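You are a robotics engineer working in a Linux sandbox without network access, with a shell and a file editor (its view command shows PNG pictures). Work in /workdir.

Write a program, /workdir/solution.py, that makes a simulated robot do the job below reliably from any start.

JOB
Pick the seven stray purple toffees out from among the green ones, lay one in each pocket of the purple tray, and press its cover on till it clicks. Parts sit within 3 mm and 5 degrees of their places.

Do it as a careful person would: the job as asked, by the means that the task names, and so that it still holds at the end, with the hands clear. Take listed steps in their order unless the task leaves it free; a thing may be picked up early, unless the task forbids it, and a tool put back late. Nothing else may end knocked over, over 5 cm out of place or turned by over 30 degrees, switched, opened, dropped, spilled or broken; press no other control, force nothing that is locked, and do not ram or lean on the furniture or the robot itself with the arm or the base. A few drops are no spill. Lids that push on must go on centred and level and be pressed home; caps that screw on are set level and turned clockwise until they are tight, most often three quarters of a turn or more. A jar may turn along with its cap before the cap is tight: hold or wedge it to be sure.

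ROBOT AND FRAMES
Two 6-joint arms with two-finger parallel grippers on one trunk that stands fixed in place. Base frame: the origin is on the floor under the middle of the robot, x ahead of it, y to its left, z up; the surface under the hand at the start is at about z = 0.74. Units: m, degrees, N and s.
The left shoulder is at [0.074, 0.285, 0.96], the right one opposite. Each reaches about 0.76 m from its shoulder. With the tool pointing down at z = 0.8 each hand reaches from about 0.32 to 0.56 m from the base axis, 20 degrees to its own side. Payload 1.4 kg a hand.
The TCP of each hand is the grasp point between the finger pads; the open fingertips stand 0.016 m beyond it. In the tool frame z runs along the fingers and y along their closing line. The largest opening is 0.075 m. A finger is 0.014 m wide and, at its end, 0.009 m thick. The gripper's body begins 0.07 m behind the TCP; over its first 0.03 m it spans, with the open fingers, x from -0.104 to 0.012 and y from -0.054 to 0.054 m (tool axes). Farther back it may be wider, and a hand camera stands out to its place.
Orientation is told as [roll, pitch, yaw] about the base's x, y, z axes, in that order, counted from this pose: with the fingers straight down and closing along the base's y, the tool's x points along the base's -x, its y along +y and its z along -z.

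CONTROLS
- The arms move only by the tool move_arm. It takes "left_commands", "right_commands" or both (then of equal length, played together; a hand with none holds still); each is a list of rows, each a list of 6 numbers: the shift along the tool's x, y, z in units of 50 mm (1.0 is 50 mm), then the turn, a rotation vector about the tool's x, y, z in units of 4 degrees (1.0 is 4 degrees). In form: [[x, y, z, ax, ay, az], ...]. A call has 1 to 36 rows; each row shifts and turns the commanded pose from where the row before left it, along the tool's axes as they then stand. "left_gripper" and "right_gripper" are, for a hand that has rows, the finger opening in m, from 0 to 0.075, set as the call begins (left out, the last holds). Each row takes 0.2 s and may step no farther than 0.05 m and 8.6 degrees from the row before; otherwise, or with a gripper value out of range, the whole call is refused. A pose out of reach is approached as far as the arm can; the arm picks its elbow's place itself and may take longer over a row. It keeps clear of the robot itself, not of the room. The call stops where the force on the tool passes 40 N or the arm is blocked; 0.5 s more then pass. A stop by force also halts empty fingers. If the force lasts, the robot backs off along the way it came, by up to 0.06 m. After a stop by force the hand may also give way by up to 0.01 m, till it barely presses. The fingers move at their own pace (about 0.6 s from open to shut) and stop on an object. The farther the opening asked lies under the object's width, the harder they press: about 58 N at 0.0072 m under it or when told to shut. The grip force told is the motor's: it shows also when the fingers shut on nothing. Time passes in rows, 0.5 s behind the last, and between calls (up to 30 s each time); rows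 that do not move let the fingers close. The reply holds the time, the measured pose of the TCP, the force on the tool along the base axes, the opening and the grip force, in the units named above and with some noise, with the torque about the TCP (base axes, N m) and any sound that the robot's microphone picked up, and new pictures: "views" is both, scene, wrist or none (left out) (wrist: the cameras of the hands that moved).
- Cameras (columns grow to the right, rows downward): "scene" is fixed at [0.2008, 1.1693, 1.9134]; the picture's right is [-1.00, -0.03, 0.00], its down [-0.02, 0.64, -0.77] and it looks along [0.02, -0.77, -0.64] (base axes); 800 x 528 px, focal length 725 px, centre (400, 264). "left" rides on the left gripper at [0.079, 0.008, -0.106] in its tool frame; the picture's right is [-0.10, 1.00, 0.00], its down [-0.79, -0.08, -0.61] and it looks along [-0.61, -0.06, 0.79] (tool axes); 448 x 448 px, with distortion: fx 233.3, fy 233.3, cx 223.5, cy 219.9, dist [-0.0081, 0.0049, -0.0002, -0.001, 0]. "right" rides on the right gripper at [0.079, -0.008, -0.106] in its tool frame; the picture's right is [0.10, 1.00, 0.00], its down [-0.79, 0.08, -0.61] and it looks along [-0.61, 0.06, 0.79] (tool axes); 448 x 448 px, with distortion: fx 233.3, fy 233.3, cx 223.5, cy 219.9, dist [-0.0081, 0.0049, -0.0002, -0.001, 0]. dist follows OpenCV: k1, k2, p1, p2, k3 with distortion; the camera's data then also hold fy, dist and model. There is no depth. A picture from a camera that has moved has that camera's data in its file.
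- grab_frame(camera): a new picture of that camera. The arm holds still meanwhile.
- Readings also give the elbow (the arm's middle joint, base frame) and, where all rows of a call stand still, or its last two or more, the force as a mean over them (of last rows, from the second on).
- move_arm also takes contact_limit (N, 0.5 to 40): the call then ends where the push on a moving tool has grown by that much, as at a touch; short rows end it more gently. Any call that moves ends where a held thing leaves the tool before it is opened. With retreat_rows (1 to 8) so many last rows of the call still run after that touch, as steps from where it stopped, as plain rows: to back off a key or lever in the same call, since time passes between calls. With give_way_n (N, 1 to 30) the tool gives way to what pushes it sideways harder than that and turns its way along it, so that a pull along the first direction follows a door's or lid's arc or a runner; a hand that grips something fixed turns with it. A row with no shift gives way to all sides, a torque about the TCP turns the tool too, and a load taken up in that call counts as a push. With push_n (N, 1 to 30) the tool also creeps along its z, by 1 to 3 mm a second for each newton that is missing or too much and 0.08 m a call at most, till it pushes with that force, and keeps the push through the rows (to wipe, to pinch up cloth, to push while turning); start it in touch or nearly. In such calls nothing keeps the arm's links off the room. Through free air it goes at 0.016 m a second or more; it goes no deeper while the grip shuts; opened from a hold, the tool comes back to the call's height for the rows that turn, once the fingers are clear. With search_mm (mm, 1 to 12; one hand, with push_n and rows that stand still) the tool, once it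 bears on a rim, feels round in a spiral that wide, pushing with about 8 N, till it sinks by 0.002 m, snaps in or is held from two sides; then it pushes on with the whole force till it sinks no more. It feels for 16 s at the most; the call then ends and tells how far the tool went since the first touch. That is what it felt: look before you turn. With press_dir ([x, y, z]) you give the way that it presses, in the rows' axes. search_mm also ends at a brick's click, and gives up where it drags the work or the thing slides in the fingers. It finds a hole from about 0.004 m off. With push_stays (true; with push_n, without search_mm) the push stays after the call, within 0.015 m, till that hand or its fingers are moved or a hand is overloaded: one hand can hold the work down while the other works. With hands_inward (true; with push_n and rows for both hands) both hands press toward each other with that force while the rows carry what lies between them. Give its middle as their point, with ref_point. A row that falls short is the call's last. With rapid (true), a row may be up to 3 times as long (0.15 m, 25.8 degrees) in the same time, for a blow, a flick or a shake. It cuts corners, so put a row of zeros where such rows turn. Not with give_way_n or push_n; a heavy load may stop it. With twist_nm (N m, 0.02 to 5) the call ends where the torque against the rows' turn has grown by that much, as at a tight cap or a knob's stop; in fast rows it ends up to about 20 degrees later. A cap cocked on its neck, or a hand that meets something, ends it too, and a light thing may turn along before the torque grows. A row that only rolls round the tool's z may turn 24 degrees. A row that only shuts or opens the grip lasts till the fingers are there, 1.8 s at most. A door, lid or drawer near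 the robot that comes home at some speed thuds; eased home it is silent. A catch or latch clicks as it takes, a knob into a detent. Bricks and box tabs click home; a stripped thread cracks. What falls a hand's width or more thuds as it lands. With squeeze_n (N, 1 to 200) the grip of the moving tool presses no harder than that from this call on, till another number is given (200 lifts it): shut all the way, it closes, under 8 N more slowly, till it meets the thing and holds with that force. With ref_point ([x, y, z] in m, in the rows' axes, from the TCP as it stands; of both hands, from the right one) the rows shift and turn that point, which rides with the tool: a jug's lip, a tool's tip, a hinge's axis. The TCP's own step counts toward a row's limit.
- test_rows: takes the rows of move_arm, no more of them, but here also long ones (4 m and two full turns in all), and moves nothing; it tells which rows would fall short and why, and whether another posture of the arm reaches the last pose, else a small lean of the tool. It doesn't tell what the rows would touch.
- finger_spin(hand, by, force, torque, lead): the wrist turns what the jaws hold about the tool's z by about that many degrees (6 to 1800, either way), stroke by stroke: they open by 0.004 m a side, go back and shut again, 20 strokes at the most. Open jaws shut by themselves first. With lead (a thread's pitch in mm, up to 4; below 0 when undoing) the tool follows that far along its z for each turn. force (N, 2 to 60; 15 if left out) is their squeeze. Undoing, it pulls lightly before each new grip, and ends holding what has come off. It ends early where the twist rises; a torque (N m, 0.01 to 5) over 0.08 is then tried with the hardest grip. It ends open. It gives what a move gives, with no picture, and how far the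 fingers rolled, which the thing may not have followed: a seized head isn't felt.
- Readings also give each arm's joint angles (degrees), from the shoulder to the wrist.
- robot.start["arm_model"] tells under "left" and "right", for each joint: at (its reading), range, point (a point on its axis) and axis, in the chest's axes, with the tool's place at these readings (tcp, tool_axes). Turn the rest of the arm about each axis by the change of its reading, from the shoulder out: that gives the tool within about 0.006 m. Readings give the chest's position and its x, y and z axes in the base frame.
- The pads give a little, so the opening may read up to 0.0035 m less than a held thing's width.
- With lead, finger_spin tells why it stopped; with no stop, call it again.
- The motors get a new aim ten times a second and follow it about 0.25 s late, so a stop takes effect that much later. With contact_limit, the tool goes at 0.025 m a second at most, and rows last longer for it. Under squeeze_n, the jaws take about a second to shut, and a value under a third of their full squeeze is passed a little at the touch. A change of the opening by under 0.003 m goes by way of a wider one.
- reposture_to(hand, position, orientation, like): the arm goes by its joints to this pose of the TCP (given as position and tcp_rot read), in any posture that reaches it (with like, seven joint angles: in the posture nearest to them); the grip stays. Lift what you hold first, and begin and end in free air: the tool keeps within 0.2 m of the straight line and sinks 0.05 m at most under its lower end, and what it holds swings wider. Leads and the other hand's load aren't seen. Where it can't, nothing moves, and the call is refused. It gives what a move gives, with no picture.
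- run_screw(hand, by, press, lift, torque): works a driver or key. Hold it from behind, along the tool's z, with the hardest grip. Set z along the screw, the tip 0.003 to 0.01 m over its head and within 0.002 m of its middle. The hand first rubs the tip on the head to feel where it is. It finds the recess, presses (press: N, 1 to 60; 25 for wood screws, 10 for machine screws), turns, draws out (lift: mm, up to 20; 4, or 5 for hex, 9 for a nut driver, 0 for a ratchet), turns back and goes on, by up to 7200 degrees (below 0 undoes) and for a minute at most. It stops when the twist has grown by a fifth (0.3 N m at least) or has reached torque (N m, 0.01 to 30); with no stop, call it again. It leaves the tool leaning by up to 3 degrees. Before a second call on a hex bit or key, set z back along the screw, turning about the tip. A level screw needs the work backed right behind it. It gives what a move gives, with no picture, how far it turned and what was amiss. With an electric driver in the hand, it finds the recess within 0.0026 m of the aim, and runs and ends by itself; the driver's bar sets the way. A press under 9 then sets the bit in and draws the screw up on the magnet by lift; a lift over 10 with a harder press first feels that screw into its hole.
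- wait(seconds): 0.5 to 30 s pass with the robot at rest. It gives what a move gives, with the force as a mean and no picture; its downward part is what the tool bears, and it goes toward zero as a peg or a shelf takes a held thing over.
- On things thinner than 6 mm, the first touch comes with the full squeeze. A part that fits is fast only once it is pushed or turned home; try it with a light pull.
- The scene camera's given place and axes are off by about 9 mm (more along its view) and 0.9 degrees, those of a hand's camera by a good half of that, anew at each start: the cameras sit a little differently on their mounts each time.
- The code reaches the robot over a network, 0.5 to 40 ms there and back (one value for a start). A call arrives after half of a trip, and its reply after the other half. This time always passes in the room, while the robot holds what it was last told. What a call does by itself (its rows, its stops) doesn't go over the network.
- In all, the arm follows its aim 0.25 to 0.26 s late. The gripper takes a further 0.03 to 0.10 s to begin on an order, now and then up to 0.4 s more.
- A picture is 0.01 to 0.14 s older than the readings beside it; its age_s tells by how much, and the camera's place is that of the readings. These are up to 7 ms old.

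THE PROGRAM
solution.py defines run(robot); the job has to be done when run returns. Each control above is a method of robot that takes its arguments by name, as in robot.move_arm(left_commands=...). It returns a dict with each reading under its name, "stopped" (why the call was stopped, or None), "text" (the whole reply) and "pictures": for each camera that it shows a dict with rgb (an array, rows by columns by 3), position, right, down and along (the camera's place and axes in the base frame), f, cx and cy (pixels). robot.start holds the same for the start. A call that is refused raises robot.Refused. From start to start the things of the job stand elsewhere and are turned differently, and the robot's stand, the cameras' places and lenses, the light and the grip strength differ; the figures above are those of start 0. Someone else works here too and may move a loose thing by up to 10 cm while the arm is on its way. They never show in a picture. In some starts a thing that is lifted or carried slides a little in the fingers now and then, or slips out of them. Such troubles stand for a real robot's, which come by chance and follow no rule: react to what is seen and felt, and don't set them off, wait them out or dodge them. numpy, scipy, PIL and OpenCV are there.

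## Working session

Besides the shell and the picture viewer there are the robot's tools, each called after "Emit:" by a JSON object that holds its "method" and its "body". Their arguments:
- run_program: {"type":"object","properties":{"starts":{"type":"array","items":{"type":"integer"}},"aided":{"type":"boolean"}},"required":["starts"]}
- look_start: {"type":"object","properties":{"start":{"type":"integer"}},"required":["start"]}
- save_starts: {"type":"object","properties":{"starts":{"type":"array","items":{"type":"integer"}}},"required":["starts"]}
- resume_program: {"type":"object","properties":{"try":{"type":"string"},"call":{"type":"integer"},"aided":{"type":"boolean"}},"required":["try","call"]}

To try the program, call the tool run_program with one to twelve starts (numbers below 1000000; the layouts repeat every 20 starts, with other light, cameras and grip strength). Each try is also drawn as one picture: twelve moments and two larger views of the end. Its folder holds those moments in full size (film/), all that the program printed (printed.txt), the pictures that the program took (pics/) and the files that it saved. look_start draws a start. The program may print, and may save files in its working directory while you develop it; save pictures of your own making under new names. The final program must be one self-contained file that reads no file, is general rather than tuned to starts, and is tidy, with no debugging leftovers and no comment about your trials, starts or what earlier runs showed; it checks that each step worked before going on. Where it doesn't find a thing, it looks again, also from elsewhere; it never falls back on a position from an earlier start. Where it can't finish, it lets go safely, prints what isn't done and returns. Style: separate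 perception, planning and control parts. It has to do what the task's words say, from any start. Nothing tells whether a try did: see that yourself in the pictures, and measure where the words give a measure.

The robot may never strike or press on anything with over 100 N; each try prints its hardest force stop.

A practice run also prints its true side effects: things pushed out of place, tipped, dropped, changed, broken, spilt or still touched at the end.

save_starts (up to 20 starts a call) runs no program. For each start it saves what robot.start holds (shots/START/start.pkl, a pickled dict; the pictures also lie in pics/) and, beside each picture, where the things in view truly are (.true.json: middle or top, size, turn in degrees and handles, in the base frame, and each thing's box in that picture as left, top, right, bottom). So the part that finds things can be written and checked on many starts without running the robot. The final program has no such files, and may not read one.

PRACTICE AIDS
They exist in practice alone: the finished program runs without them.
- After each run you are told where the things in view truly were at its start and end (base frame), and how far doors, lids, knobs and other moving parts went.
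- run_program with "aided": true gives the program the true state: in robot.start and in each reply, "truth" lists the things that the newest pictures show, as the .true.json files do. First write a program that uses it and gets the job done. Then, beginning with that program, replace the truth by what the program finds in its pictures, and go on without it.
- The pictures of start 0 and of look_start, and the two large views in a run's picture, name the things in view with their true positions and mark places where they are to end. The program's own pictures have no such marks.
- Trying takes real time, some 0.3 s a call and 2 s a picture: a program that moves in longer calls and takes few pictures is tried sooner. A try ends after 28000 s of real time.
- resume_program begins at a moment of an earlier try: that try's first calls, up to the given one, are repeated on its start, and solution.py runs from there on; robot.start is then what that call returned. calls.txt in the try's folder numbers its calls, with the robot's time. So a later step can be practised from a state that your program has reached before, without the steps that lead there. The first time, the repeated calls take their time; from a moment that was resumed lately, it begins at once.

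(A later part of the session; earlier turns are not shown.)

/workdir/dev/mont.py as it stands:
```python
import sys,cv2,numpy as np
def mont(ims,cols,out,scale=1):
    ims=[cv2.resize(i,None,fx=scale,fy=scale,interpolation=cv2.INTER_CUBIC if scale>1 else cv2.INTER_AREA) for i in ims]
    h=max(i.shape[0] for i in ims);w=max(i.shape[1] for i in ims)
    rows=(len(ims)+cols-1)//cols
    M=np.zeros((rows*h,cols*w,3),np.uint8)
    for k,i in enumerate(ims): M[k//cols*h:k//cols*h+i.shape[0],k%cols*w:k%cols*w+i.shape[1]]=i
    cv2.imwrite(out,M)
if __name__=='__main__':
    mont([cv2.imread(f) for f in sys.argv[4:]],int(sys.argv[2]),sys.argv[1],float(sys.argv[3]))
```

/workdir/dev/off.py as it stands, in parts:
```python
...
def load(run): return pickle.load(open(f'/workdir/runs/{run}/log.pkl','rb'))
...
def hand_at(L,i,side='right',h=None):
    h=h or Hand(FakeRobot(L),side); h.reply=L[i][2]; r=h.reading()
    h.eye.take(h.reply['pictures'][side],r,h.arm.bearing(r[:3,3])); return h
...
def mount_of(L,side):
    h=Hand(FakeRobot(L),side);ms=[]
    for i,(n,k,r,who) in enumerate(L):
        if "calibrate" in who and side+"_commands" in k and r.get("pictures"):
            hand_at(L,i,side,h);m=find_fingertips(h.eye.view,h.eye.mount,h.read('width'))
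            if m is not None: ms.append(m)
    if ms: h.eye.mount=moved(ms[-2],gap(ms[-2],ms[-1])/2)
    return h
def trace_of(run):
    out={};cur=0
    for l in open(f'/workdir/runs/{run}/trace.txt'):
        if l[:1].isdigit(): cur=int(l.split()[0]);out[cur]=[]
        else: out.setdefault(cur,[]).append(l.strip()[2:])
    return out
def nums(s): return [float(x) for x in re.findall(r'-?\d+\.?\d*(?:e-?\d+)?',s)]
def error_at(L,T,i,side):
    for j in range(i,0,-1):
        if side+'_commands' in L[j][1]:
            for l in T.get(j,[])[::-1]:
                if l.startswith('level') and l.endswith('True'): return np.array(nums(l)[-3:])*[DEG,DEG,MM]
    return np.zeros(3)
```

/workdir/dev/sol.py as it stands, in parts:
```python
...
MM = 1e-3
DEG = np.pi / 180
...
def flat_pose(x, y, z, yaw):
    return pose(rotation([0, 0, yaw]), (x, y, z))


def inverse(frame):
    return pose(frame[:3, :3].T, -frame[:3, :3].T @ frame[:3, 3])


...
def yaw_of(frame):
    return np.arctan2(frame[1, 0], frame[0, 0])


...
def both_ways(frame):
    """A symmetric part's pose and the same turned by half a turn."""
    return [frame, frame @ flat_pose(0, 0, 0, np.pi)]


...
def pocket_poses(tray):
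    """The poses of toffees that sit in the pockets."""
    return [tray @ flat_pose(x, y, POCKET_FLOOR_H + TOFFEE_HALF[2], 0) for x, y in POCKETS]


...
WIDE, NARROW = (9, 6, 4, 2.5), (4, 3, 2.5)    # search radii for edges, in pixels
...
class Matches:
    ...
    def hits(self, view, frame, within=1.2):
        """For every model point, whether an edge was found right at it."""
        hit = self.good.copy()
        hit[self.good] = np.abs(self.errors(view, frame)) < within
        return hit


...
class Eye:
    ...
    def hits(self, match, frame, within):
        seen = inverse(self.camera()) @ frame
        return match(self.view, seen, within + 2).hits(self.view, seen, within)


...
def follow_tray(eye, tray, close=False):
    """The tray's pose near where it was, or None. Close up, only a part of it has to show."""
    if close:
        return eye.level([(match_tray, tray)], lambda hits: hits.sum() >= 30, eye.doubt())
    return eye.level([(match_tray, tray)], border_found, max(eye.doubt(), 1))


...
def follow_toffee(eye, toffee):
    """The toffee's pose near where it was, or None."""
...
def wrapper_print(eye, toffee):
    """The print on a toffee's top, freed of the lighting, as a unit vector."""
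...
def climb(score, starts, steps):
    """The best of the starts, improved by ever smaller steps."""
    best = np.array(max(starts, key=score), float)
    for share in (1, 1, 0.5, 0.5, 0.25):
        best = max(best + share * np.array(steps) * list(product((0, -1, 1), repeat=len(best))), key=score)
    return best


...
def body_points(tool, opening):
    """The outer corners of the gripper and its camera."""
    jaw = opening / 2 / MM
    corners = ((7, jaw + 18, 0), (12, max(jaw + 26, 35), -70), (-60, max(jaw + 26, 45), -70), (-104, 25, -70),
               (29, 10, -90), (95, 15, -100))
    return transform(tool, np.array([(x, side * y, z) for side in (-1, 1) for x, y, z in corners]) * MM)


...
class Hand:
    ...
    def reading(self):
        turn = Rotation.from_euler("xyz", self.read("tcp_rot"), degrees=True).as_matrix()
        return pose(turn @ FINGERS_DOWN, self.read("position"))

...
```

View /workdir/tmp/a.png

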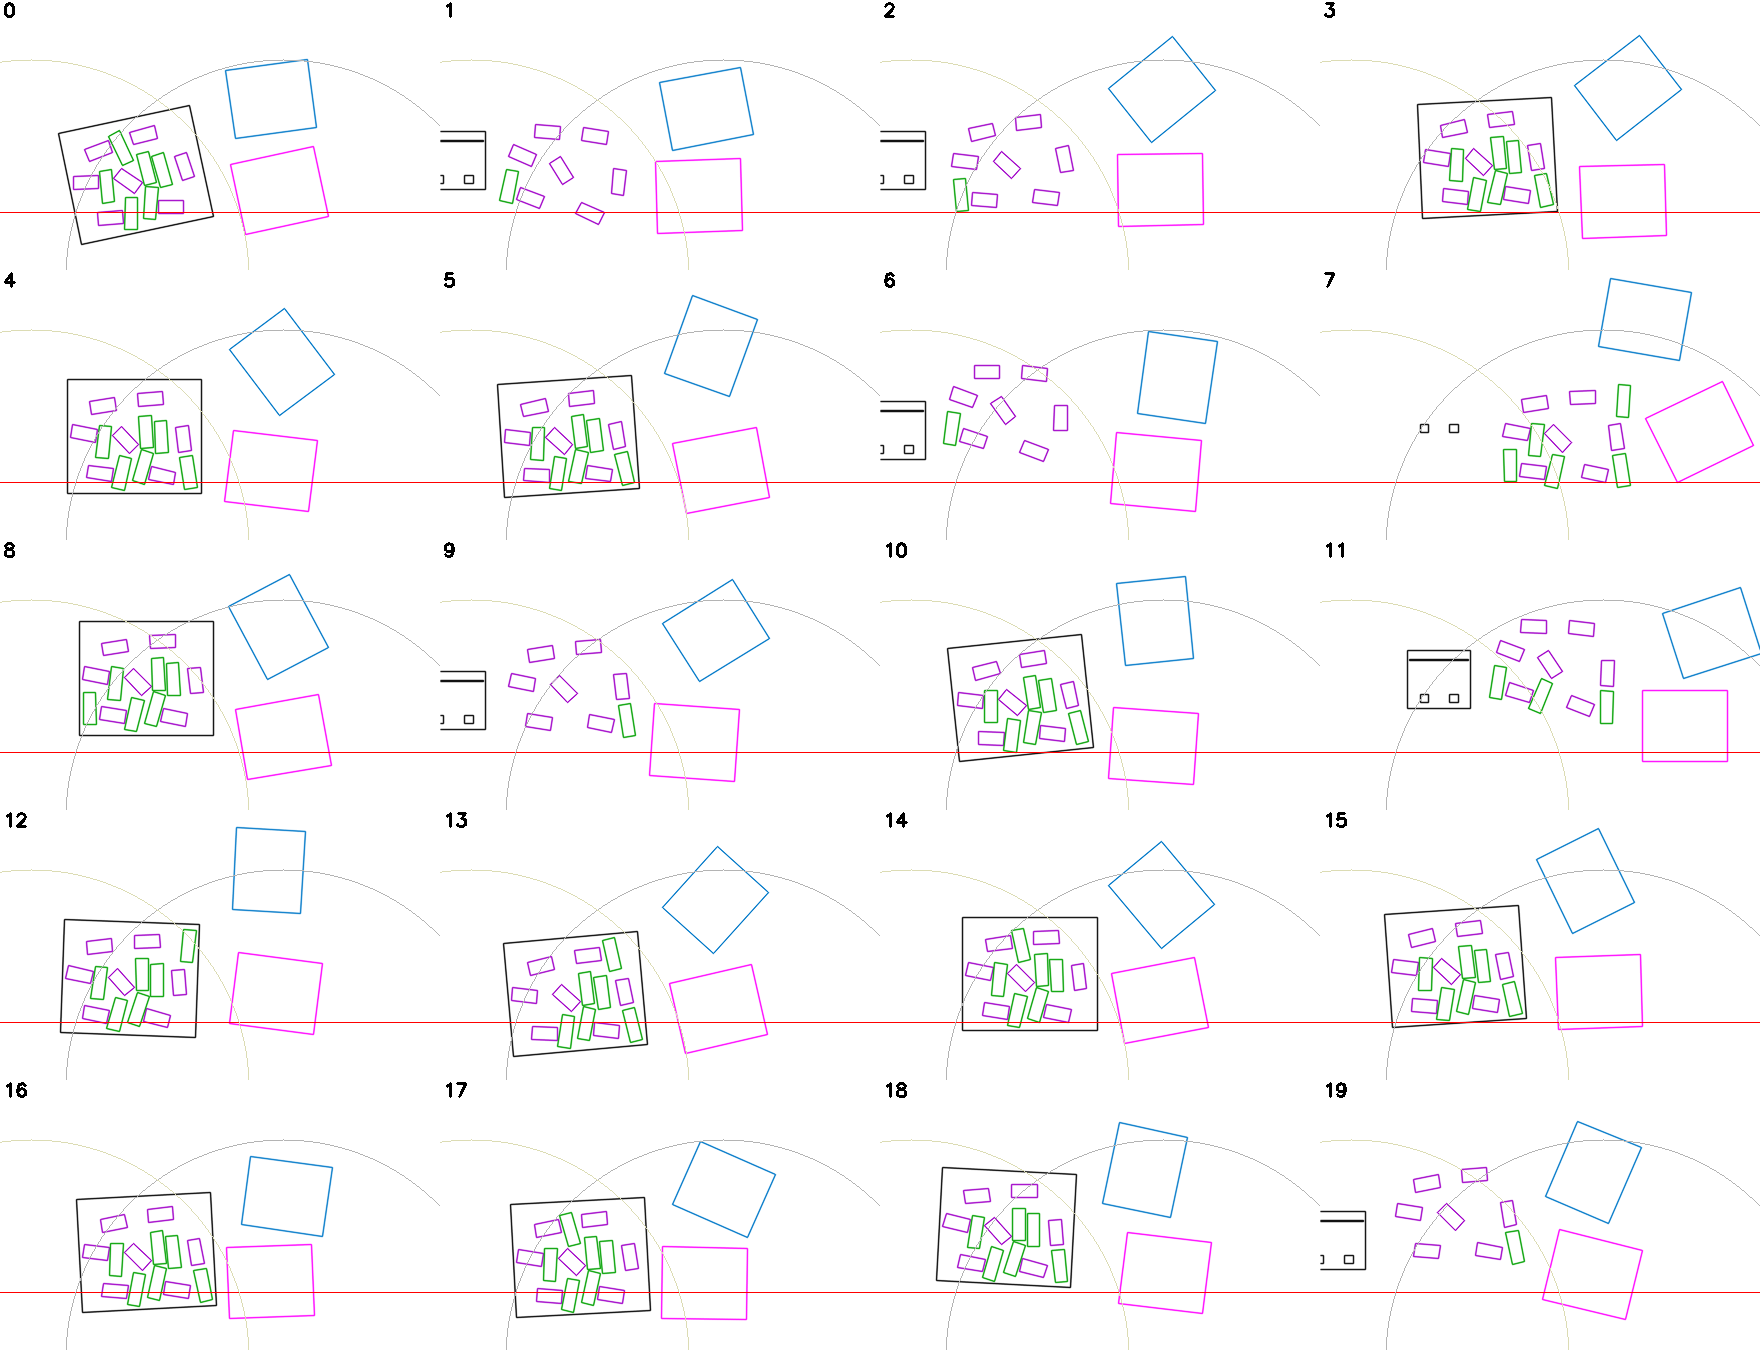

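```bash
cd /workdir; cat dev/tr.sh dev/show.py; grep -n "slide_free" runs/018_start3/trace.txt | head -24 | cut -c1-230
```

```text
#!/bin/bash
# tr.sh RUN from to : compact trace between call numbers
awk -v a=$2 -v b=$3 '/^[0-9]/{on=($1>=a&&$1<=b)} on' /workdir/runs/$1/trace.txt | sed -E 's/fill_tray>|move_on>|<genexpr>>|close_tray>|>follow|>swing|fill_pocket>//g; s/ +/ /g; s/\[ /[/g; s/ \]/]/g; s/ F\[[^]]*\]/&/' | cut -c1-${4:-170}
import sys,pickle,cv2,numpy as np
from mont import mont
run=sys.argv[1];ids=[int(a) for a in sys.argv[2].split(',')];cols=int(sys.argv[3]);sc=float(sys.argv[4])
box=[int(a) for a in sys.argv[5].split(',')] if len(sys.argv)>5 else [0,0,448,448]
L=pickle.load(open(f'/workdir/runs/{run}/log.pkl','rb'));ims=[]
for i in ids:
    for c,p in L[i][2].get('pictures',{}).items():
        im=((p['rgb'][box[1]:box[3],box[0]:box[2],::-1]/255.)**.7*255).astype('uint8');im=cv2.resize(im,None,fx=sc,fy=sc,interpolation=cv2.INTER_CUBIC if sc>1 else cv2.INTER_AREA)
        cv2.putText(im,str(i),(3,16),0,.6,(0,255,255),2);ims.append(im)
mont(ims,cols,'/workdir/tmp/a.png')
240:142 184.8 move_on><genexpr>>slide_free>examine>look_at>swing r [0.2827, -0.0906, 0.8303] [2.3, 5.3, 43.5] F[2.8, 2.6, 0.0] w0.0051 g0.0  
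241:143 185.5 move_on><genexpr>>slide_free>examine>look_at>swing r [0.2826, -0.0906, 0.8302] [2.3, 5.3, 43.4] F[1.2, 1.5, 0.0] w0.0051 g0.1  
250:145 189.4 move_on><genexpr>>slide_free>swing r [0.268, -0.1052, 0.8409] [4.5, 12.3, 75.7] F[-0.6, -1.4, -0.6] w0.0117 g0.0  
252:146 190.4 move_on><genexpr>>slide_free>go r [0.2697, -0.1087, 0.7907] [4.7, 12.5, 76.0] F[-0.6, 0.0, 0.5] w0.0117 g0.1  
253:148 192.5 move_on><genexpr>>slide_free>nudge r [0.27, -0.1092, 0.7782] [4.6, 12.3, 76.0] F[-1.0, 1.5, 5.6] w0.0115 g0.1  
254:150 194.6 move_on><genexpr>>slide_free>nudge r [0.2672, -0.1101, 0.7779] [3.3, 10.3, 76.0] F[3.0, 1.4, 2.5] w0.0115 g0.0  
255:152 196.6 move_on><genexpr>>slide_free>rise r [0.2555, -0.1206, 0.8394] [4.6, 13.0, 76.2] F[1.9, 0.6, -1.7] w0.0115 g0.1  
288:172 228.7 move_on><genexpr>>slide_free>examine>look_at>swing r [0.2726, -0.0957, 0.8317] [2.4, 5.3, 44.0] F[0.8, 1.4, 0.7] w0.0051 g0.2  
289:173 229.5 move_on><genexpr>>slide_free>examine>look_at>swing r [0.2726, -0.0957, 0.8317] [2.4, 5.3, 44.0] F[1.7, 1.0, 0.7] w0.0051 g0.0  
298:175 233.4 move_on><genexpr>>slide_free>swing r [0.2672, -0.1057, 0.8423] [4.5, 12.4, 75.7] F[-0.2, -0.9, 0.1] w0.0121 g0.1  
300:176 234.4 move_on><genexpr>>slide_free>go r [0.2688, -0.1109, 0.7916] [4.7, 12.3, 75.9] F[0.5, 1.5, 1.5] w0.0121 g0.0  
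301:178 236.7 move_on><genexpr>>slide_free>nudge r [0.2705, -0.1111, 0.7784] [4.5, 12.3, 75.9] F[-1.4, 0.6, 5.9] w0.0121 g0.1  
302:180 238.8 move_on><genexpr>>slide_free>nudge r [0.2674, -0.1114, 0.7776] [3.2, 10.9, 76.0] F[3.3, 1.9, 5.9] w0.0121 g0.1  
303:182 240.8 move_on><genexpr>>slide_free>rise r [0.2576, -0.1215, 0.8391] [4.4, 13.2, 76.2] F[-0.3, -0.6, -1.3] w0.0121 g0.1  
334:199 270.0 move_on><genexpr>>slide_free>examine>look_at>swing r [0.2637, -0.1, 0.8325] [2.3, 5.3, 44.5] F[1.2, 0.6, -0.6] w0.0042 g0.1  
343:201 274.9 move_on><genexpr>>slide_free>swing r [0.2674, -0.1075, 0.8424] [4.5, 12.3, 76.2] F[-0.7, -0.9, -0.5] w0.0125 g0.0  
345:202 275.9 move_on><genexpr>>slide_free>go r [0.2666, -0.1112, 0.7906] [4.7, 12.5, 76.4] F[-0.5, 0.4, 1.0] w0.0125 g0.1  
346:204 277.9 move_on><genexpr>>slide_free>nudge r [0.2686, -0.1119, 0.7784] [4.8, 12.5, 76.3] F[-2.0, -0.4, 4.9] w0.0125 g0.1  
347:206 280.0 move_on><genexpr>>slide_free>nudge r [0.2664, -0.1123, 0.778] [3.8, 11.0, 76.4] F[2.4, 3.8, 6.0] w0.0123 g0.3  
348:208 282.0 move_on><genexpr>>slide_free>rise r [0.2575, -0.1204, 0.8389] [4.8, 13.0, 76.5] F[-0.3, -1.5, -2.3] w0.0122 g0.1  
380:226 312.5 move_on><genexpr>>slide_free>examine>look_at>swing r [0.2527, -0.1043, 0.8294] [2.4, 5.3, 45.5] F[1.6, 0.5, -0.4] w0.0046 g0.0  
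389:228 317.6 move_on><genexpr>>slide_free>swing r [0.2671, -0.1105, 0.8412] [4.8, 12.5, 75.9] F[-0.2, -0.6, 0.0] w0.0116 g0.1  
391:229 318.6 move_on><genexpr>>slide_free>go r [0.2675, -0.1124, 0.7907] [4.9, 12.4, 75.7] F[1.1, 1.8, 0.4] w0.0116 g0.0  
392:231 320.7 move_on><genexpr>>slide_free>nudge r [0.2682, -0.1125, 0.7784] [4.8, 12.6, 76.1] F[-0.1, 1.2, 5.2] w0.0116 g0.1  
```

```bash
cd /workdir; grep -n "inspect_tray" runs/018_start0/trace.txt | tail -4 | cut -c1-200; grep -n "inspect_tray" runs/018_start7/trace.txt | tail -3 | cut -c1-200; grep -B2 -A14 "inspect_tray" runs/018_start7/trace.txt | grep -E "# \[|pocket" | tail -30 | cut -c1-150; cat runs/018_start6/printed.txt | head -20; cat runs/018_start0/printed.txt | head
```

```text
880:465 603.0 inspect_tray>look_at>swing r [0.3195, -0.2921, 0.8969] [3.1, 12.7, 2.4] F[-0.1, -0.5, -0.6] w0.0045 g0.1  
1072:570 739.4 move_on><genexpr>>fill_pocket>inspect_tray>look_at>swing r [0.3373, -0.2892, 0.848] [1.8, 21.7, 2.5] F[-0.1, -0.1, 0.5] w0.0031 g0.0  
1073:571 740.2 move_on><genexpr>>fill_pocket>inspect_tray>look_at>swing r [0.3373, -0.2892, 0.848] [1.8, 21.7, 2.5] F[-0.4, 0.7, 0.2] w0.0031 g0.0  
1083:573 742.0 move_on><genexpr>>fill_pocket>inspect_tray>look_at>swing r [0.3189, -0.2894, 0.8979] [2.6, 12.4, 2.6] F[1.7, -0.6, 0.7] w0.0031 g0.0  
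1161:553 788.5 inspect_tray>look_at>swing r [0.387, -0.5598, 0.861] [-1.8, 8.3, -39.6] F[-1.5, 1.4, 0.4] w0.0046 g0.0  
1171:555 790.3 inspect_tray>look_at>swing r [0.3622, -0.5391, 0.898] [-1.6, -0.3, -39.4] F[1.7, -0.8, 0.0] w0.0046 g0.0  
1175:557 792.1 inspect_tray>look_at>swing r [0.3487, -0.5261, 0.8812] [-1.4, -10.6, -38.9] F[0.8, -1.2, 0.3] w0.0046 g0.0  
   # pocket 0.0 0 0.91947275 1.0
   # ['unclear', 'filled', 'filled', 'filled', 'filled', 'filled', 'filled']
   # pocket 0.72 0 0.93609643 0.58
   # ['unclear', 'filled', 'filled', 'filled', 'filled', 'filled', 'filled']
   # pocket 0.44 0 0.9523696 0.49
   # ['unclear', 'filled', 'filled', 'filled', 'filled', 'filled', 'filled']
   # pocket 0.11 0 0.9159448 0.3
   # pocket 0.03 0 0.873446 0.82
   # pocket 0.03 0 0.83227646 1.0
   # pocket 0.03 0 0.8014202 1.0
   # pocket 0.06 0 0.8443856 1.0
   # pocket 0.0 0 0.84982485 1.0
   # pocket 0.0 0 0.901434 1.0
   # ['unclear', 'filled', 'filled', 'filled', 'filled', 'filled', 'filled']
   # pocket 0.72 0 0.92935026 0.58
   # ['unclear', 'filled', 'filled', 'filled', 'filled', 'filled', 'filled']
   # pocket 0.47 0 0.9580504 0.49
   # ['unclear', 'filled', 'filled', 'filled', 'filled', 'filled', 'filled']
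   # pocket 0.14 0 0.91169703 0.31
   # pocket 0.03 0 0.8567916 0.82
   # pocket 0.06 0 0.8457371 1.0
   # pocket 0.08 0 0.8019799 1.0
   # pocket 0.03 0 0.85299593 1.0
   # pocket 0.0 0 0.84985834 1.0
   # pocket 0.0 0 0.9145486 1.0
   # ['unclear', 'filled', 'filled', 'filled', 'filled', 'filled', 'filled']
   # pocket 0.72 0 0.9170146 0.58
   # ['unclear', 'filled', 'filled', 'filled', 'filled', 'filled', 'filled']
   # pocket 0.47 0 0.9491897 0.51
   # ['unclear', 'filled', 'filled', 'filled', 'filled', 'filled', 'filled']
Trying again: the hand won't settle
Trying again: a toffee is gone
Trying again: the hand won't settle over the pocket
Trying again: the hand won't settle over the pocket
Trying again: the grip missed
Trying again: the grip missed
Trying again: the grip missed
Trying again: the grip missed
Trying again: there is no way to grip a toffee
Trying again: the grip missed
Not done: 2 pockets lack a toffee, and the cover is off.
Trying again: a toffee is gone
Trying again: a toffee is gone
Trying again: a toffee is gone
Trying again: a toffee is gone
Done.
```

```bash
cd /workdir/dev; python3 - <<'E'
import pickle,cv2,numpy as np
from mont import mont
ims=[]
for run,ids in (('018_start0',(571,573)),('018_start7',(553,555))):
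    L=pickle.load(open(f'/workdir/runs/{run}/log.pkl','rb'))
    for i in ids:
        p=L[i][2]['pictures']['right']
        im=((p['rgb'][:330,:,::-1]/255.)**.7*255).astype('uint8');im=cv2.resize(im,None,fx=2,fy=2,interpolation=cv2.INTER_CUBIC)
        cv2.putText(im,str(i),(3,16),0,.6,(0,255,255),2);ims.append(im)
mont(ims,2,'/workdir/tmp/a.png')
E
```

```text
(no output)
```

View /workdir/tmp/a.png

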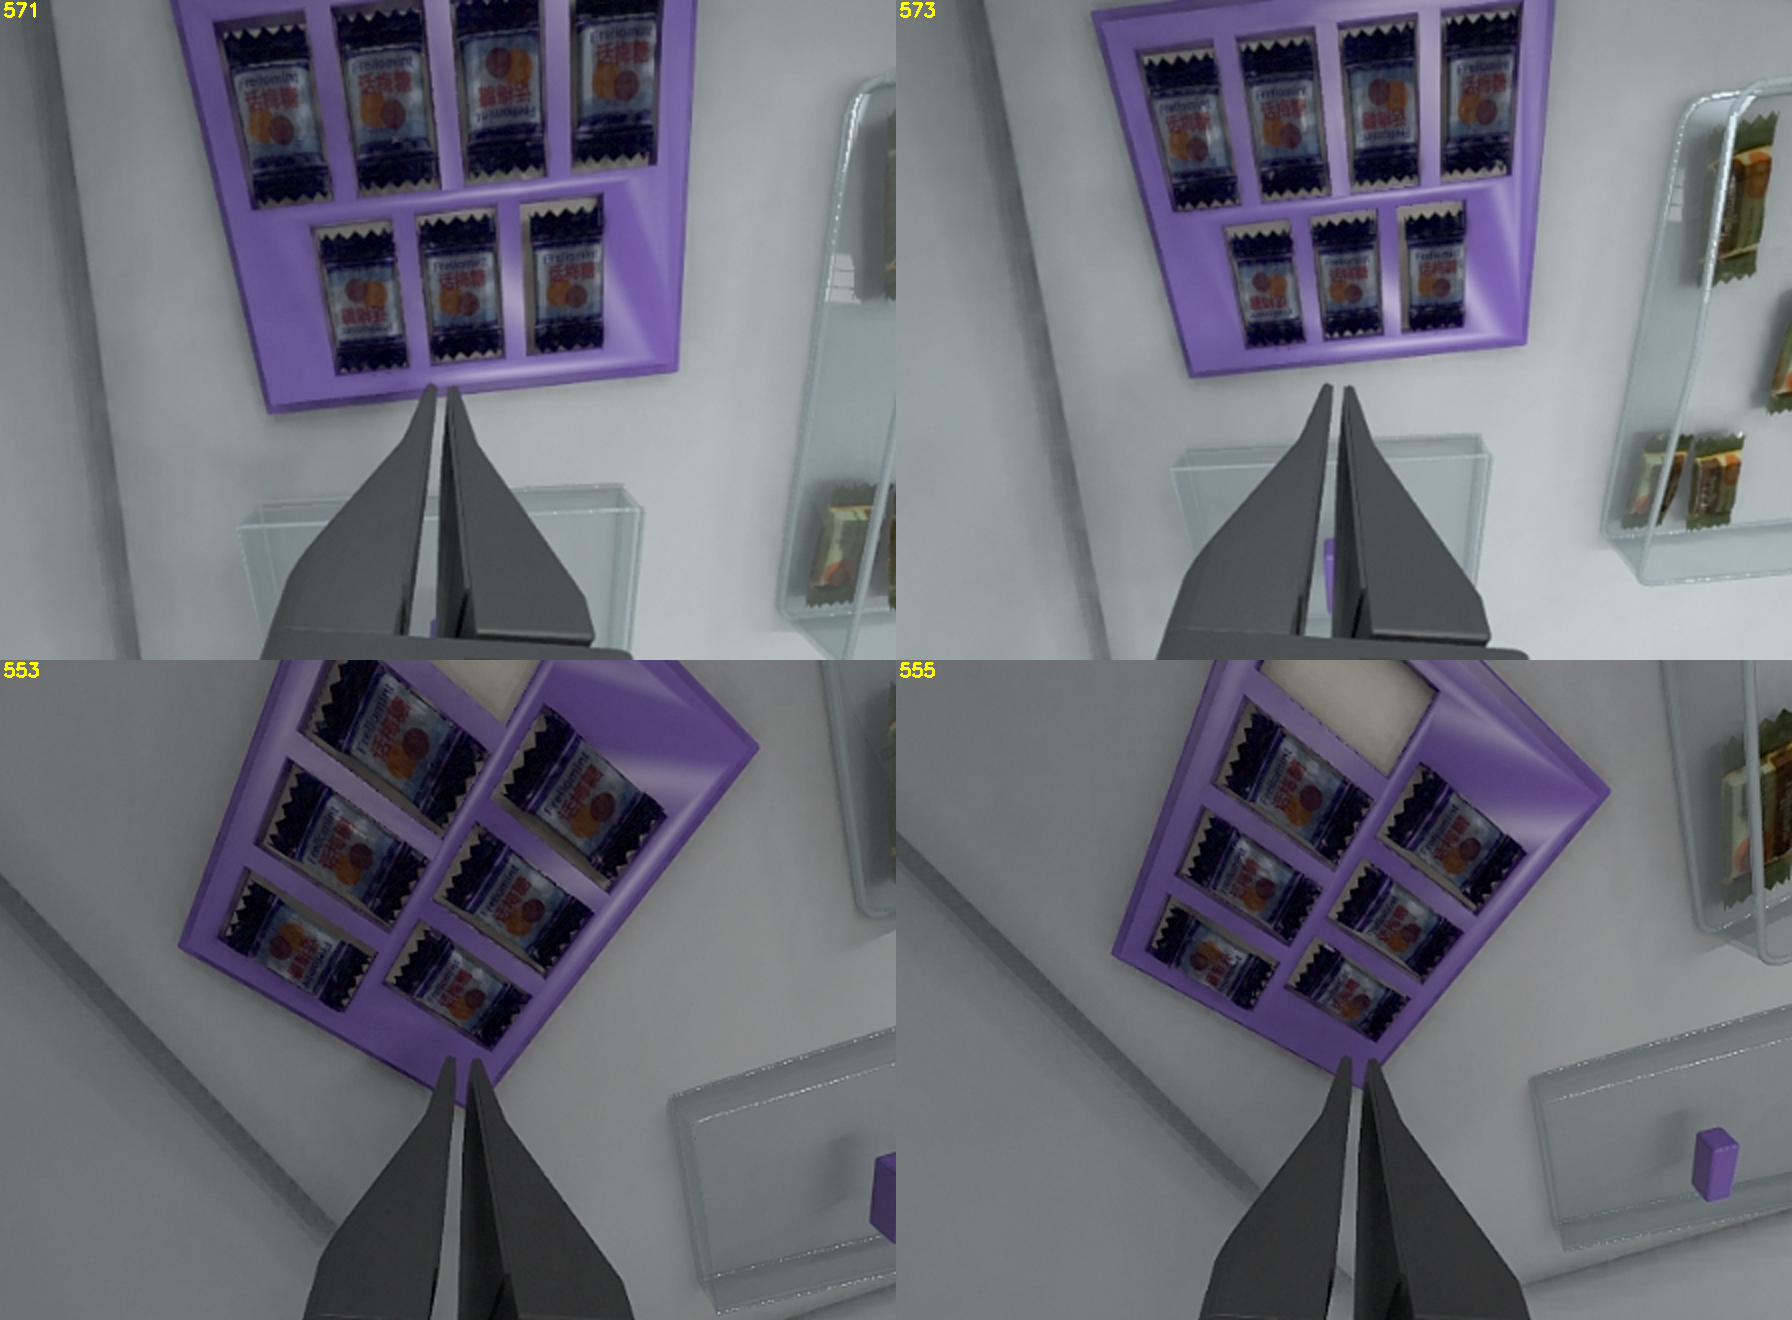

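```bash
cd /workdir/dev; cat > an25.py <<'E'
import sys
from off import *
run=sys.argv[1]; L=load(run); T=trace_of(run)
h=mount_of(L,'right')
prints={};last=None;rel={}
for i in sorted(T):
    for k,l in enumerate(T[i]):
        if l.startswith('grip ') and 'right_commands' in L[i][1]:
            t=[x for x in T[i] if x.startswith('toffee ')][-1]; n=nums(t)
            hand_at(L,i,'right',h); h.eye.error=error_at(L,T,i,'right')
            tf=follow_toffee(h.eye,flat_pose(n[0]*MM,n[1]*MM,n[2]*MM,n[3]*DEG)); last=wrapper_print(h.eye,tf)
        if l.startswith('released'): r=l
        if l.startswith('POCKET'): prints[int(l.split()[1])]=last; rel[int(l.split()[1])]=r
ins=[i for i in sorted(T) if 'inspect_tray' in L[i][3] and any(l.startswith('level match_tray') and l.endswith('True') for l in T[i])]
for k in sorted(rel): print(k,rel[k])
for i in ins[-int(sys.argv[2]):]:
    hand_at(L,i,'right',h); h.eye.error=error_at(L,T,i,'right')
    n=nums([l for l in T[i] if l.startswith('level match_tray')][-1][16:])
    tray=follow_tray(h.eye,flat_pose(n[1]*MM,n[2]*MM,n[3]*MM,n[4]*DEG)); print('call',i,tray[:2,3]/MM,yaw_of(tray)/DEG)
    for k,p in enumerate(pocket_poses(tray)):
        if k not in prints: continue
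        res=[]
        for way in both_ways(p):
            f=lambda o: wrapper_print(h.eye,way@flat_pose(o[0]*MM,o[1]*MM,0,o[2]*DEG))@prints[k]
            b=climb(f,product(np.arange(-3,4,1.5),np.arange(-6,7,1.5),(0,)),(1,1,3)); q=inverse(p)@way@flat_pose(b[0]*MM,b[1]*MM,0,b[2]*DEG)
            res.append((round(f(b),2),q[0,3]/MM,q[1,3]/MM,b[2]))
        fit=h.eye.fit(match_toffee,p,np.array([2*MM,3*MM,.2*MM,.3*DEG,.3*DEG,3*DEG]),NARROW); q=inverse(p)@fit.pose
        print(' ',k,np.array(max(res)),'other',min(res)[0],' crimp',np.r_[q[:2,3]/MM,yaw_of(q)/DEG],round(fit.hits.mean(),2))
E
python3 an25.py 018_start0 3; python3 an25.py 018_start7 2
```

```text
0 released [-0.25 -0.5   0.  ] 0.9
1 released [0.5  0.5  0.75] 0.91
2 released [ 0.5  -0.25  0.75] 0.84
3 released [-1.25  1.5  -0.75] 0.92
4 released [-1.75  2.    0.  ] 0.95
5 released [-0.25 -0.25 -0.75] 0.87
6 released [-0.75  1.75  1.5 ] 0.69
call 465 [ 264.24 -294.17] -76.43062595980739
  0 [ 0.78 -0.75  0.25 -3.  ] other 0.56  crimp [-1.89  0.53 -0.25] 0.64
  1 [0.83 0.   0.   0.75] other 0.61  crimp [0.01 0.49 3.18] 0.64
  2 [ 0.78 -0.5   0.75  0.  ] other 0.57  crimp [ 1.1   0.87 -0.54] 0.75
  3 [ 0.85 -1.75  1.5  -1.5 ] other 0.65  crimp [ 1.51  1.35 -0.33] 0.64
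  4 [ 0.87 -2.    1.75  0.75] other 0.66  crimp [-2.08  2.66 -0.14] 0.89
  5 [ 0.89 -0.25  0.    0.  ] other 0.65  crimp [ 1.67  0.82 -0.46] 0.36
  6 [ 0.09 -0.   -8.25 -9.75] other 0.08  crimp [ 0.  0. -0.] 0.0
call 571 [ 264.32 -292.82] -76.7407924638439
  0 [ 0.72 -0.25 -0.   -1.5 ] other 0.58  crimp [0.31 0.39 4.34] 0.39
  1 [ 0.81 -0.   -0.5  -1.5 ] other 0.62  crimp [0.42 1.6  3.41] 0.39
  2 [ 0.73 -0.25  1.    0.  ] other 0.55  crimp [1.32 1.56 0.07] 0.58
  3 [ 0.8  -1.25  1.5   0.  ] other 0.64  crimp [1.76 2.   0.  ] 0.53
  4 [ 0.88 -1.75  1.75  0.75] other 0.66  crimp [-1.94  2.64 -0.1 ] 0.89
  5 [0.9  0.   0.25 0.  ] other 0.66  crimp [-0.43  0.19  2.17] 0.61
  6 [ 0.72 -0.75  1.   -0.75] other 0.49  crimp [-1.79  2.39  0.02] 0.72
call 573 [ 264.39 -294.12] -76.47373916247686
  0 [ 0.78 -0.5   0.25 -1.5 ] other 0.56  crimp [-1.76  0.42 -0.24] 0.72
  1 [0.83 0.   0.   0.  ] other 0.6  crimp [-0.1   0.31  3.07] 0.64
  2 [ 0.78 -0.25  0.75  0.  ] other 0.56  crimp [ 1.08  0.45 -0.13] 0.64
  3 [ 0.83 -1.75  1.5  -1.5 ] other 0.64  crimp [ 1.63  1.45 -0.23] 0.47
  4 [ 0.87 -2.    1.75  0.75] other 0.66  crimp [-2.02  2.36 -0.02] 0.89
  5 [ 0.89 -0.25  0.    0.75] other 0.66  crimp [ 1.53 -0.01 -0.26] 0.53
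  6 [ 0.73 -0.75  0.75 -1.5 ] other 0.5  crimp [ 1.45  2.63 -0.05] 0.67
1 released [ 0.5  -2.25  0.  ] 0.89
2 released [ 0.5  -2.25  0.  ] 0.86
3 released [-1.5  -1.5   0.75] 0.88
4 released [-0.25 -1.   -1.5 ] 0.88
5 released [0.   1.   0.75] 0.9
6 released [ 1.   -1.5  -0.75] 0.89
call 555 [ 336.17 -530.88] -66.3539179455556
  1 [ 0.8  -1.    1.25  0.75] other 0.53  crimp [-1.43  1.78  0.21] 0.67
  2 [ 0.81 -2.    1.75  0.75] other 0.55  crimp [-2.12  2.53  0.21] 0.81
  3 [0.81 1.   1.5  0.  ] other 0.58  crimp [ 1.98  1.76 -1.11] 0.67
  4 [ 0.86 -1.5   0.    0.  ] other 0.49  crimp [-1.88 -0.24  0.11] 0.72
  5 [ 0.83 -1.25  0.75 -0.75] other 0.57  crimp [-1.79  0.56 -0.52] 0.69
  6 [ 0.84 -1.    1.    0.  ] other 0.6  crimp [0.14 1.54 1.27] 0.75
call 557 [ 335.94 -532.92] -66.34355005742633
  1 [ 0.78 -1.25  1.5   2.25] other 0.51  crimp [-0.95  2.33  0.46] 0.67
  2 [ 0.78 -2.    1.75  0.  ] other 0.54  crimp [1.23 2.74 1.02] 0.64
  3 [ 0.8  1.5  1.5 -1.5] other 0.6  crimp [ 2.15  1.93 -0.67] 0.81
  4 [ 0.86 -1.5   0.25 -0.75] other 0.46  crimp [-1.86 -0.05 -0.06] 0.67
  5 [ 0.84 -1.5   1.    0.  ] other 0.57  crimp [-1.62  0.9  -0.17] 0.56
  6 [ 0.86 -1.25  1.25  0.  ] other 0.61  crimp [0.26 2.04 2.79] 0.61
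```

```bash
cd /workdir; for s in 0 7; do echo == $s; grep -E "NEXT|# plan|slide |released|recover>rise|# places" runs/018_start$s/trace.txt | sed -E 's/np.float64//g; s/ +/ /g' | cut -c1-110 | head -60; done
```

```text
== 0
 # NEXT [227.92 -43.44 750.38] 2.28
 # plan 105 (0, (12.9), 0.042, array([-15., -0., 0.]), (0.004))
 # released [-0.25 -0.5 0. ] 0.9
 # NEXT [326.18 -69.4 748.4 ] 111.17
 # plan 27 (0, (26.8), 0.037, array([15., 0., 0.]), (0.0007))
 # released [0.5 0.5 0.75] 0.91
 # NEXT [196.59 100.13 751.98] 6.52
 # slide ((0.015), (-0.005))
 # NEXT [211.59 95.13 751.98] 6.52
 # slide ((0.015), (-0.005))
 # NEXT [226.59 90.13 751.98] 6.52
 # plan 4 (2, (21.4), 0.042, array([0., 0., 0.]), (0.0))
 # released [-1.75 2. 0. ] 0.95
 # NEXT [287.66 62.87 751.55] 148.37
 # plan 108 (0, 0.6, 0.042, array([0., 0., 0.]), (0.0111))
 # released [ 0.5 -0.25 0.75] 0.84
 # NEXT [398.51 30.68 750.29] 17.31
 # plan 134 (0, (8.9), 0.042, array([15., -0., -0.]), (0.0035))
 # released [-1.25 1.5 -0.75] 0.92
 # NEXT [278.29 165.97 748.77] 3.21
 # plan 12 None
 # places [([70.0, -80.0], 165), ([70.0, -80.0], 75), ([70.0, -80.0], 120), ([70.0, -80.0], 30), ([-20.0, -10.
 # plan 4 (0, (14.4), 0.042, array([0., 0., 0.]), (0.0011))
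 # NEXT [255.72 -43.49 752. ] 90.3
 # plan 1 None
 # places [([-20.0, -10.0], 135), ([35.0, 80.0], 90), ([40.0, 80.0], 135)]
 # plan 70 None
 # places [([45.0, 80.0], 120), ([-20.0, -20.0], 165), ([-75.0, -80.0], 135)]
 # plan 6 None
 # slide ((-0.01), (-0.005))
 # NEXT [245.72 -48.49 752. ] 90.3
 # plan 4 None
 # places [([-20.0, -15.0], 135), ([45.0, 80.0], 90), ([30.0, 80.0], 135)]
 # plan 61 None
 # places [([45.0, 80.0], 120), ([-20.0, -20.0], 165)]
 # plan 8 None
 # slide ((-0.01), (0.0))
 # NEXT [235.72 -48.49 752. ] 90.3
 # plan 14 (0, (14.0), 0.037, array([0., 0., 0.]), (0.0027))
360 466.6 recover>rise r [0.2178, -0.0419, 0.8381] [-0.4, 3.6, 0.1] F[-0.2, 0.0, -0.2] w0.0373 g0.0 
 # NEXT [361.73 137.6 748.84] 23.65
 # plan 37 (0, 1.1, 0.042, array([0., 0., 0.]), (0.0047))
 # released [-0.25 -0.25 -0.75] 0.87
 # NEXT [232. -47.98 751.02] 89.97
 # plan 21 (0, (26.6), 0.037, array([0., 0., 0.]), (0.0034))
411 535.2 recover>rise r [0.2231, -0.0433, 0.8388] [-0.5, 3.7, 1.1] F[1.5, 0.8, -1.9] w0.037 g0.1 
 # NEXT [232.46 -47.48 750.26] 90.1
 # slide ((0.01), (0.0))
 # NEXT [242.46 -47.48 750.26] 90.1
 # plan 23 (0, (62.6), 0.037, array([0., 0., 0.]), (0.0026))
442 573.2 recover>rise r [0.2176, -0.0447, 0.8381] [-0.2, 3.4, 0.1] F[0.1, -0.8, -0.6] w0.0366 g0.1 
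 # NEXT [239.12 -49.42 751.67] 90.09
 # plan 13 (0, (83.6), 0.037, array([0., 0., 0.]), (0.0013))
459 595.9 recover>rise r [0.2194, -0.0461, 0.8373] [-0.3, 3.3, 0.0] F[2.1, 1.7, -2.9] w0.0366 g0.1 
 # NEXT [239.37 -48.96 750.92] 90.03
 # slide ((-0.01), (0.0))
 # NEXT [229.37 -48.96 750.92] 90.03
 # plan 2 None
 # places [([-20.0, -15.0], 135), ([35.0, 80.0], 90), ([30.0, 80.0], 135)]
 # plan 33 (0, (109.7), 0.042, array([15., -0., -0.]), (0.0026))
== 7
 # NEXT [ 234.14 -279.72 752.14] 165.16
 # plan 96 (0, (11.2), 0.042, array([-8., 0., -0.]), (0.004))
 # released [ 0.5 -2.25 0. ] 0.89
 # NEXT [ 245.68 -134.59 753.73] 169.25
 # plan 42 (0, 7.2, 0.042, array([-8., 0., -0.]), (0.0048))
 # released [ 0.5 -2.25 0. ] 0.86
 # NEXT [ 319.76 -333.99 751.24] 94.18
 # plan 65 (0, (18.9), 0.037, array([15., 0., 0.]), (0.0028))
 # released [-1.5 -1.5 0.75] 0.88
 # NEXT [ 321.67 -196.36 752.6 ] 131.16
 # plan 21 (0, 3.2, 0.042, array([0., 0., 0.]), (0.0072))
 # released [-0.25 -1. -1.5 ] 0.88
 # NEXT [342.69 -97.25 750.82] 166.16
 # plan 12 None
 # places [([65.0, -80.0], 75), ([65.0, -80.0], 165), ([-30.0, -15.0], 0), ([-30.0, -15.0], 90)]
 # plan 8 None
 # places [([-20.0, -15.0], 90), ([-20.0, -15.0], 0), ([-20.0, -15.0], 135), ([-20.0, -10.0], 45)]
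 # plan 12 None
 # slide None
 # slide None
 # NEXT [ 422.18 -259.48 742.34] 0.4
 # plan 154 (0, (7.4), 0.042, array([15., 0., 0.]), (0.0038))
 # released [0. 1. 0.75] 0.9
 # NEXT [ 408. -142.78 747.35] 5.83
 # plan 37 (0, 1.1, 0.042, array([0., 0., 0.]), (0.0047))
 # released [ 1. -1.5 -0.75] 0.89
 # NEXT [340.29 -96.33 751.01] 166.1
 # plan 13 None
 # places [([70.0, -80.0], 0), ([30.0, 80.0], 0), ([30.0, 80.0], 90), ([-25.0, -15.0], 0), ([-25.0, -15.0], 90
 # plan 8 None
 # places [([-20.0, -15.0], 90), ([-20.0, -15.0], 0), ([-70.0, 60.0], 0), ([-20.0, -15.0], 135), ([-70.0, 60.0
 # plan 12 None
 # slide None
 # slide None
 # NEXT [340.47 -95.27 750.2 ] 166.15
 # slide None
 # slide None
 # plan 14 None
 # places [([65.0, -80.0], 165), ([-80.0, 60.0], 15), ([-80.0, 60.0], 105), ([-30.0, -15.0], 90), ([-30.0, -15
 # plan 8 None
 # places [([-20.0, -15.0], 90), ([-20.0, -15.0], 0), ([-70.0, 60.0], 0), ([-20.0, -10.0], 135), ([-70.0, 60.0
 # plan 13 None
 # NEXT [339.93 -95.2 750.32] 166.24
 # plan 14 None
 # places [([65.0, -80.0], 165), ([-30.0, -15.0], 0), ([-30.0, -15.0], 90), ([-80.0, 65.0], 15), ([-80.0, 65.0
 # plan 8 None
 # places [([-20.0, -15.0], 90), ([-20.0, -15.0], 0), ([-20.0, -10.0], 135), ([-20.0, -10.0], 45), ([45.0, 80.
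 # plan 14 None
 # slide None
 # slide None
 # NEXT [339.96 -95.48 750.47] 166.13
 # plan 15 None
 # places [([65.0, -80.0], 15), ([65.0, -80.0], 150), ([-30.0, -15.0], 0), ([-30.0, -15.0], 90), ([-80.0, 60.0
 # plan 8 None
 # places [([-20.0, -15.0], 90), ([-20.0, -15.0], 0), ([-20.0, -10.0], 135), ([-70.0, 60.0], 0), ([-70.0, 60.0
 # plan 15 None
 # slide None
 # slide None
 # NEXT [ 322.4 -594.91 776.19] 113.14
 # plan 140 (0, 0.4, 0.042, array([0., 0., 0.]), (0.0144))
```

```bash
cd /workdir; grep -n -E "recover>rise" runs/018_start6/trace.txt | head -3 | cut -c1-80; n=$(grep -n -E "recover>rise" runs/018_start6/trace.txt | head -1 | cut -d: -f1); sed -n "$((n-42)),$((n))p" runs/018_start6/trace.txt | sed -E 's/fill_tray>|move_on>|<genexpr>>|>follow|>swing|fill_pocket>//g; s/ +/ /g' | cut -c1-150
```

```text
293:175 216.5 recover>rise r [0.2961, 0.0048, 0.8335] [-18.9, 15.7, 155.3] F[0.0
2129:1234 1638.1 recover>rise r [0.2775, -0.2897, 0.8349] [0.2, 12.1, -4.5] F[1.
2215:1291 1715.6 recover>rise r [0.2845, -0.2414, 0.8384] [1.2, 11.0, -4.6] F[0.
 # bin score 30.1
 # toffees [([290, 12, 751], 0.97), ([471, 18, 749], 0.89)]
 # level match_bin 3 [385.46 68.22 740. ] -98.94 62 136 [-0.01 4.06 -3.1 ] True
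 # bin score 31.0
 # toffees [([290, 12, 751], 0.97), ([472, 18, 750], 0.89)]
 # level match_bin 3 [385.51 68.22 740. ] -98.93 61 136 [-0.03 4.06 -3.15] True
 # toffees [([290, 12, 751], 0.97)]
 # plan 4 (4, np.float64(20.9), 0.042, array([15., -0., -0.]), np.float64(0.0012))
158 202.5 pick r [0.2993, 0.0037, 0.8322] [-18.6, 15.5, 154.8] F[1.8, 1.1, -0.6] w0.0417 g0.2 
 # toffee [285.34 13.48 758.98] 66.4 0.94
159 203.7 pick>go r [0.297, 0.0066, 0.8158] [-19.3, 15.7, 155.2] F[0.1, -0.2, 2.0] w0.0417 g0.1 [('right hand out of reach, approached as far as the a
160 204.5 pick>go r [0.2968, 0.0067, 0.8159] [-19.3, 15.7, 155.2] F[1.4, -0.4, 0.9] w0.0417 g0.0 
 # toffee [285.51 12.8 759.57] 66.33 0.94
 # steer [ -0.78 -1.05 -17.81 -0.26 -0.12 -0. ]
161 205.3 pick>steer>nudge r [0.2968, 0.0067, 0.8158] [-19.3, 15.7, 155.2] F[0.2, -0.3, 0.7] w0.0417 g0.1 [('right hand out of reach, approached as fa
162 206.0 pick>steer>nudge r [0.2968, 0.0067, 0.8158] [-19.3, 15.7, 155.2] F[-0.1, 0.3, 1.5] w0.0417 g0.1 
 # toffee [285.71 12.71 759.79] 66.33 0.92
 # steer [ -0.58 -1.14 -17.49 -0.26 -0.12 -0. ]
163 206.8 pick>steer>nudge r [0.2968, 0.0067, 0.8158] [-19.3, 15.7, 155.2] F[-0.4, -0.3, 0.2] w0.0417 g0.0 [('right hand out of reach, approached as f
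164 207.6 pick>steer>nudge r [0.2967, 0.0067, 0.8158] [-19.3, 15.7, 155.2] F[0.1, -0.3, 1.5] w0.0417 g0.0 
 # toffee [285.61 12.8 759.74] 66.2 0.92
 # steer [ -0.6 -1.07 -17.54 -0.26 -0.12 -0.13]
165 208.4 pick>steer>nudge r [0.2967, 0.0067, 0.8157] [-19.3, 15.7, 155.2] F[0.2, -0.3, -0.4] w0.0417 g0.1 [('right hand out of reach, approached as f
166 209.2 pick>steer>nudge r [0.2967, 0.0066, 0.8157] [-19.3, 15.7, 155.2] F[-0.2, 0.3, 1.0] w0.0417 g0.0 
 # toffee [285.69 12.75 759.64] 66.3 0.92
 # steer [ -0.51 -1. -17.54 -0.26 -0.12 -0.03]
167 210.0 pick>steer>nudge r [0.2967, 0.0066, 0.8157] [-19.3, 15.7, 155.2] F[0.5, -0.3, 0.6] w0.0417 g0.2 [('right hand out of reach, approached as fa
168 210.7 pick>steer>nudge r [0.2967, 0.0066, 0.8157] [-19.3, 15.7, 155.2] F[-0.2, -0.6, 0.3] w0.0417 g0.1 
 # toffee [285.77 12.73 759.83] 66.2 0.92
 # steer [ -0.44 -1.04 -17.35 -0.26 -0.12 -0.13]
169 211.6 pick>steer>nudge r [0.2967, 0.0066, 0.8156] [-19.3, 15.7, 155.2] F[0.1, -0.1, 1.0] w0.0417 g0.1 [('right hand out of reach, approached as fa
170 212.3 pick>steer>nudge r [0.2967, 0.0066, 0.8156] [-19.3, 15.7, 155.2] F[0.8, -0.1, 0.4] w0.0417 g0.1 
 # toffee [285.65 12.88 759.48] 66.19 0.97
 # steer [ -0.56 -0.9 -17.6 -0.26 -0.12 -0.14]
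171 213.1 pick>steer>nudge r [0.2967, 0.0066, 0.8156] [-19.3, 15.7, 155.2] F[0.3, -0.5, 0.9] w0.0417 g0.0 [('right hand out of reach, approached as fa
172 213.9 pick>steer>nudge r [0.2966, 0.0065, 0.8156] [-19.3, 15.7, 155.2] F[-0.1, 0.5, 0.9] w0.0417 g0.1 
 # toffee [285.74 12.72 759.73] 66.26 0.92
 # steer [ -0.36 -0.94 -17.35 -0.26 -0.12 -0.06]
173 214.7 pick>steer>nudge r [0.2966, 0.0065, 0.8156] [-19.3, 15.7, 155.2] F[-1.8, -0.2, 1.3] w0.0417 g0.0 [('right hand out of reach, approached as f
174 215.4 pick>steer>nudge r [0.2966, 0.0065, 0.8155] [-19.3, 15.7, 155.2] F[0.2, 0.4, 1.9] w0.0417 g0.0 
 # toffee [285.61 12.88 759.35] 66.18 0.94
 # steer [ -0.51 -0.8 -17.63 -0.26 -0.12 -0.15]
175 216.5 recover>rise r [0.2961, 0.0048, 0.8335] [-18.9, 15.7, 155.3] F[0.0, -0.9, -1.6] w0.0417 g0.0 
```

```bash
cd /workdir/dev; python3 - <<'E'
from off import *
L=load('018_start6')
print(L[159][2]['text'][:900])
h=hand_at(L,161)
print(h.arm.limits/DEG)
print(body_points(h.reading(),.042)/MM)
import collections
for run in ('018_start6','018_start3','018_start0','018_start7'):
    L=load(run); last=-9
    for i,(n,k,r,who) in enumerate(L):
        ks=[a for a in r if 'out of reach' in a]
        if ks:
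            s=ks[0].split()[0]
            if i-last>6: print(run,i,who[-40:],r[s+'_position'],r[s+'_tcp_rot'],r[s+'_joint angles'],str(r[ks[0]])[:200])
            last=i
E
```

```text
time: 203.7
left_position: [0.2819, 0.4003, 0.9832]
left_tcp_rot: [-0.9, -1.0, -0.1]
left_force: [-0.3, -0.2, 0.7]
left_ft_torque: [0.04, -0.02, 0.02]
left_width: 0.0036
left_grasp_force: 0.0
left_joint angles: [-21.4, 2.0, 0.0, 101.7, 75.7, 88.7, -21.4]
left_elbow: [0.0858, 0.3122, 1.2256]
right_position: [0.297, 0.0066, 0.8158]
right_tcp_rot: [-19.3, 15.7, 155.2]
right_force: [0.1, -0.2, 2.0]
right_ft_torque: [-0.06, 0.05, 0.01]
right_width: 0.0417
right_grasp_force: 0.1
right_joint angles: [64.9, 22.4, 0.0, 126.8, 10.7, 104.7, -95.6]
right_elbow: [0.1088, -0.1882, 1.2016]
right hand out of reach, approached as far as the arm can: row 3 (row 3: the arm would meet the robot's body; short by 0.011 m and 0.0 degrees)
right joints allow a turn about the tool's z of: [220.0, 0.0]
chest position: [0.0, -0.0001, 0.9598]
chest axes: [[1.0, 0.0, 0.0], [0.0, 1.0, 0.0], [0.0, 0.0, 1.0]]Traceback (most recent call last):
  File "<stdin>", line 4, in <module>
  File "/workdir/dev/off.py", line 10, in hand_at
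    h.eye.take(h.reply['pictures'][side],r,h.arm.bearing(r[:3,3])); return h
               ~~~~~~~~~~~~~~~~~~~^^^^^^
KeyError: 'right'
```

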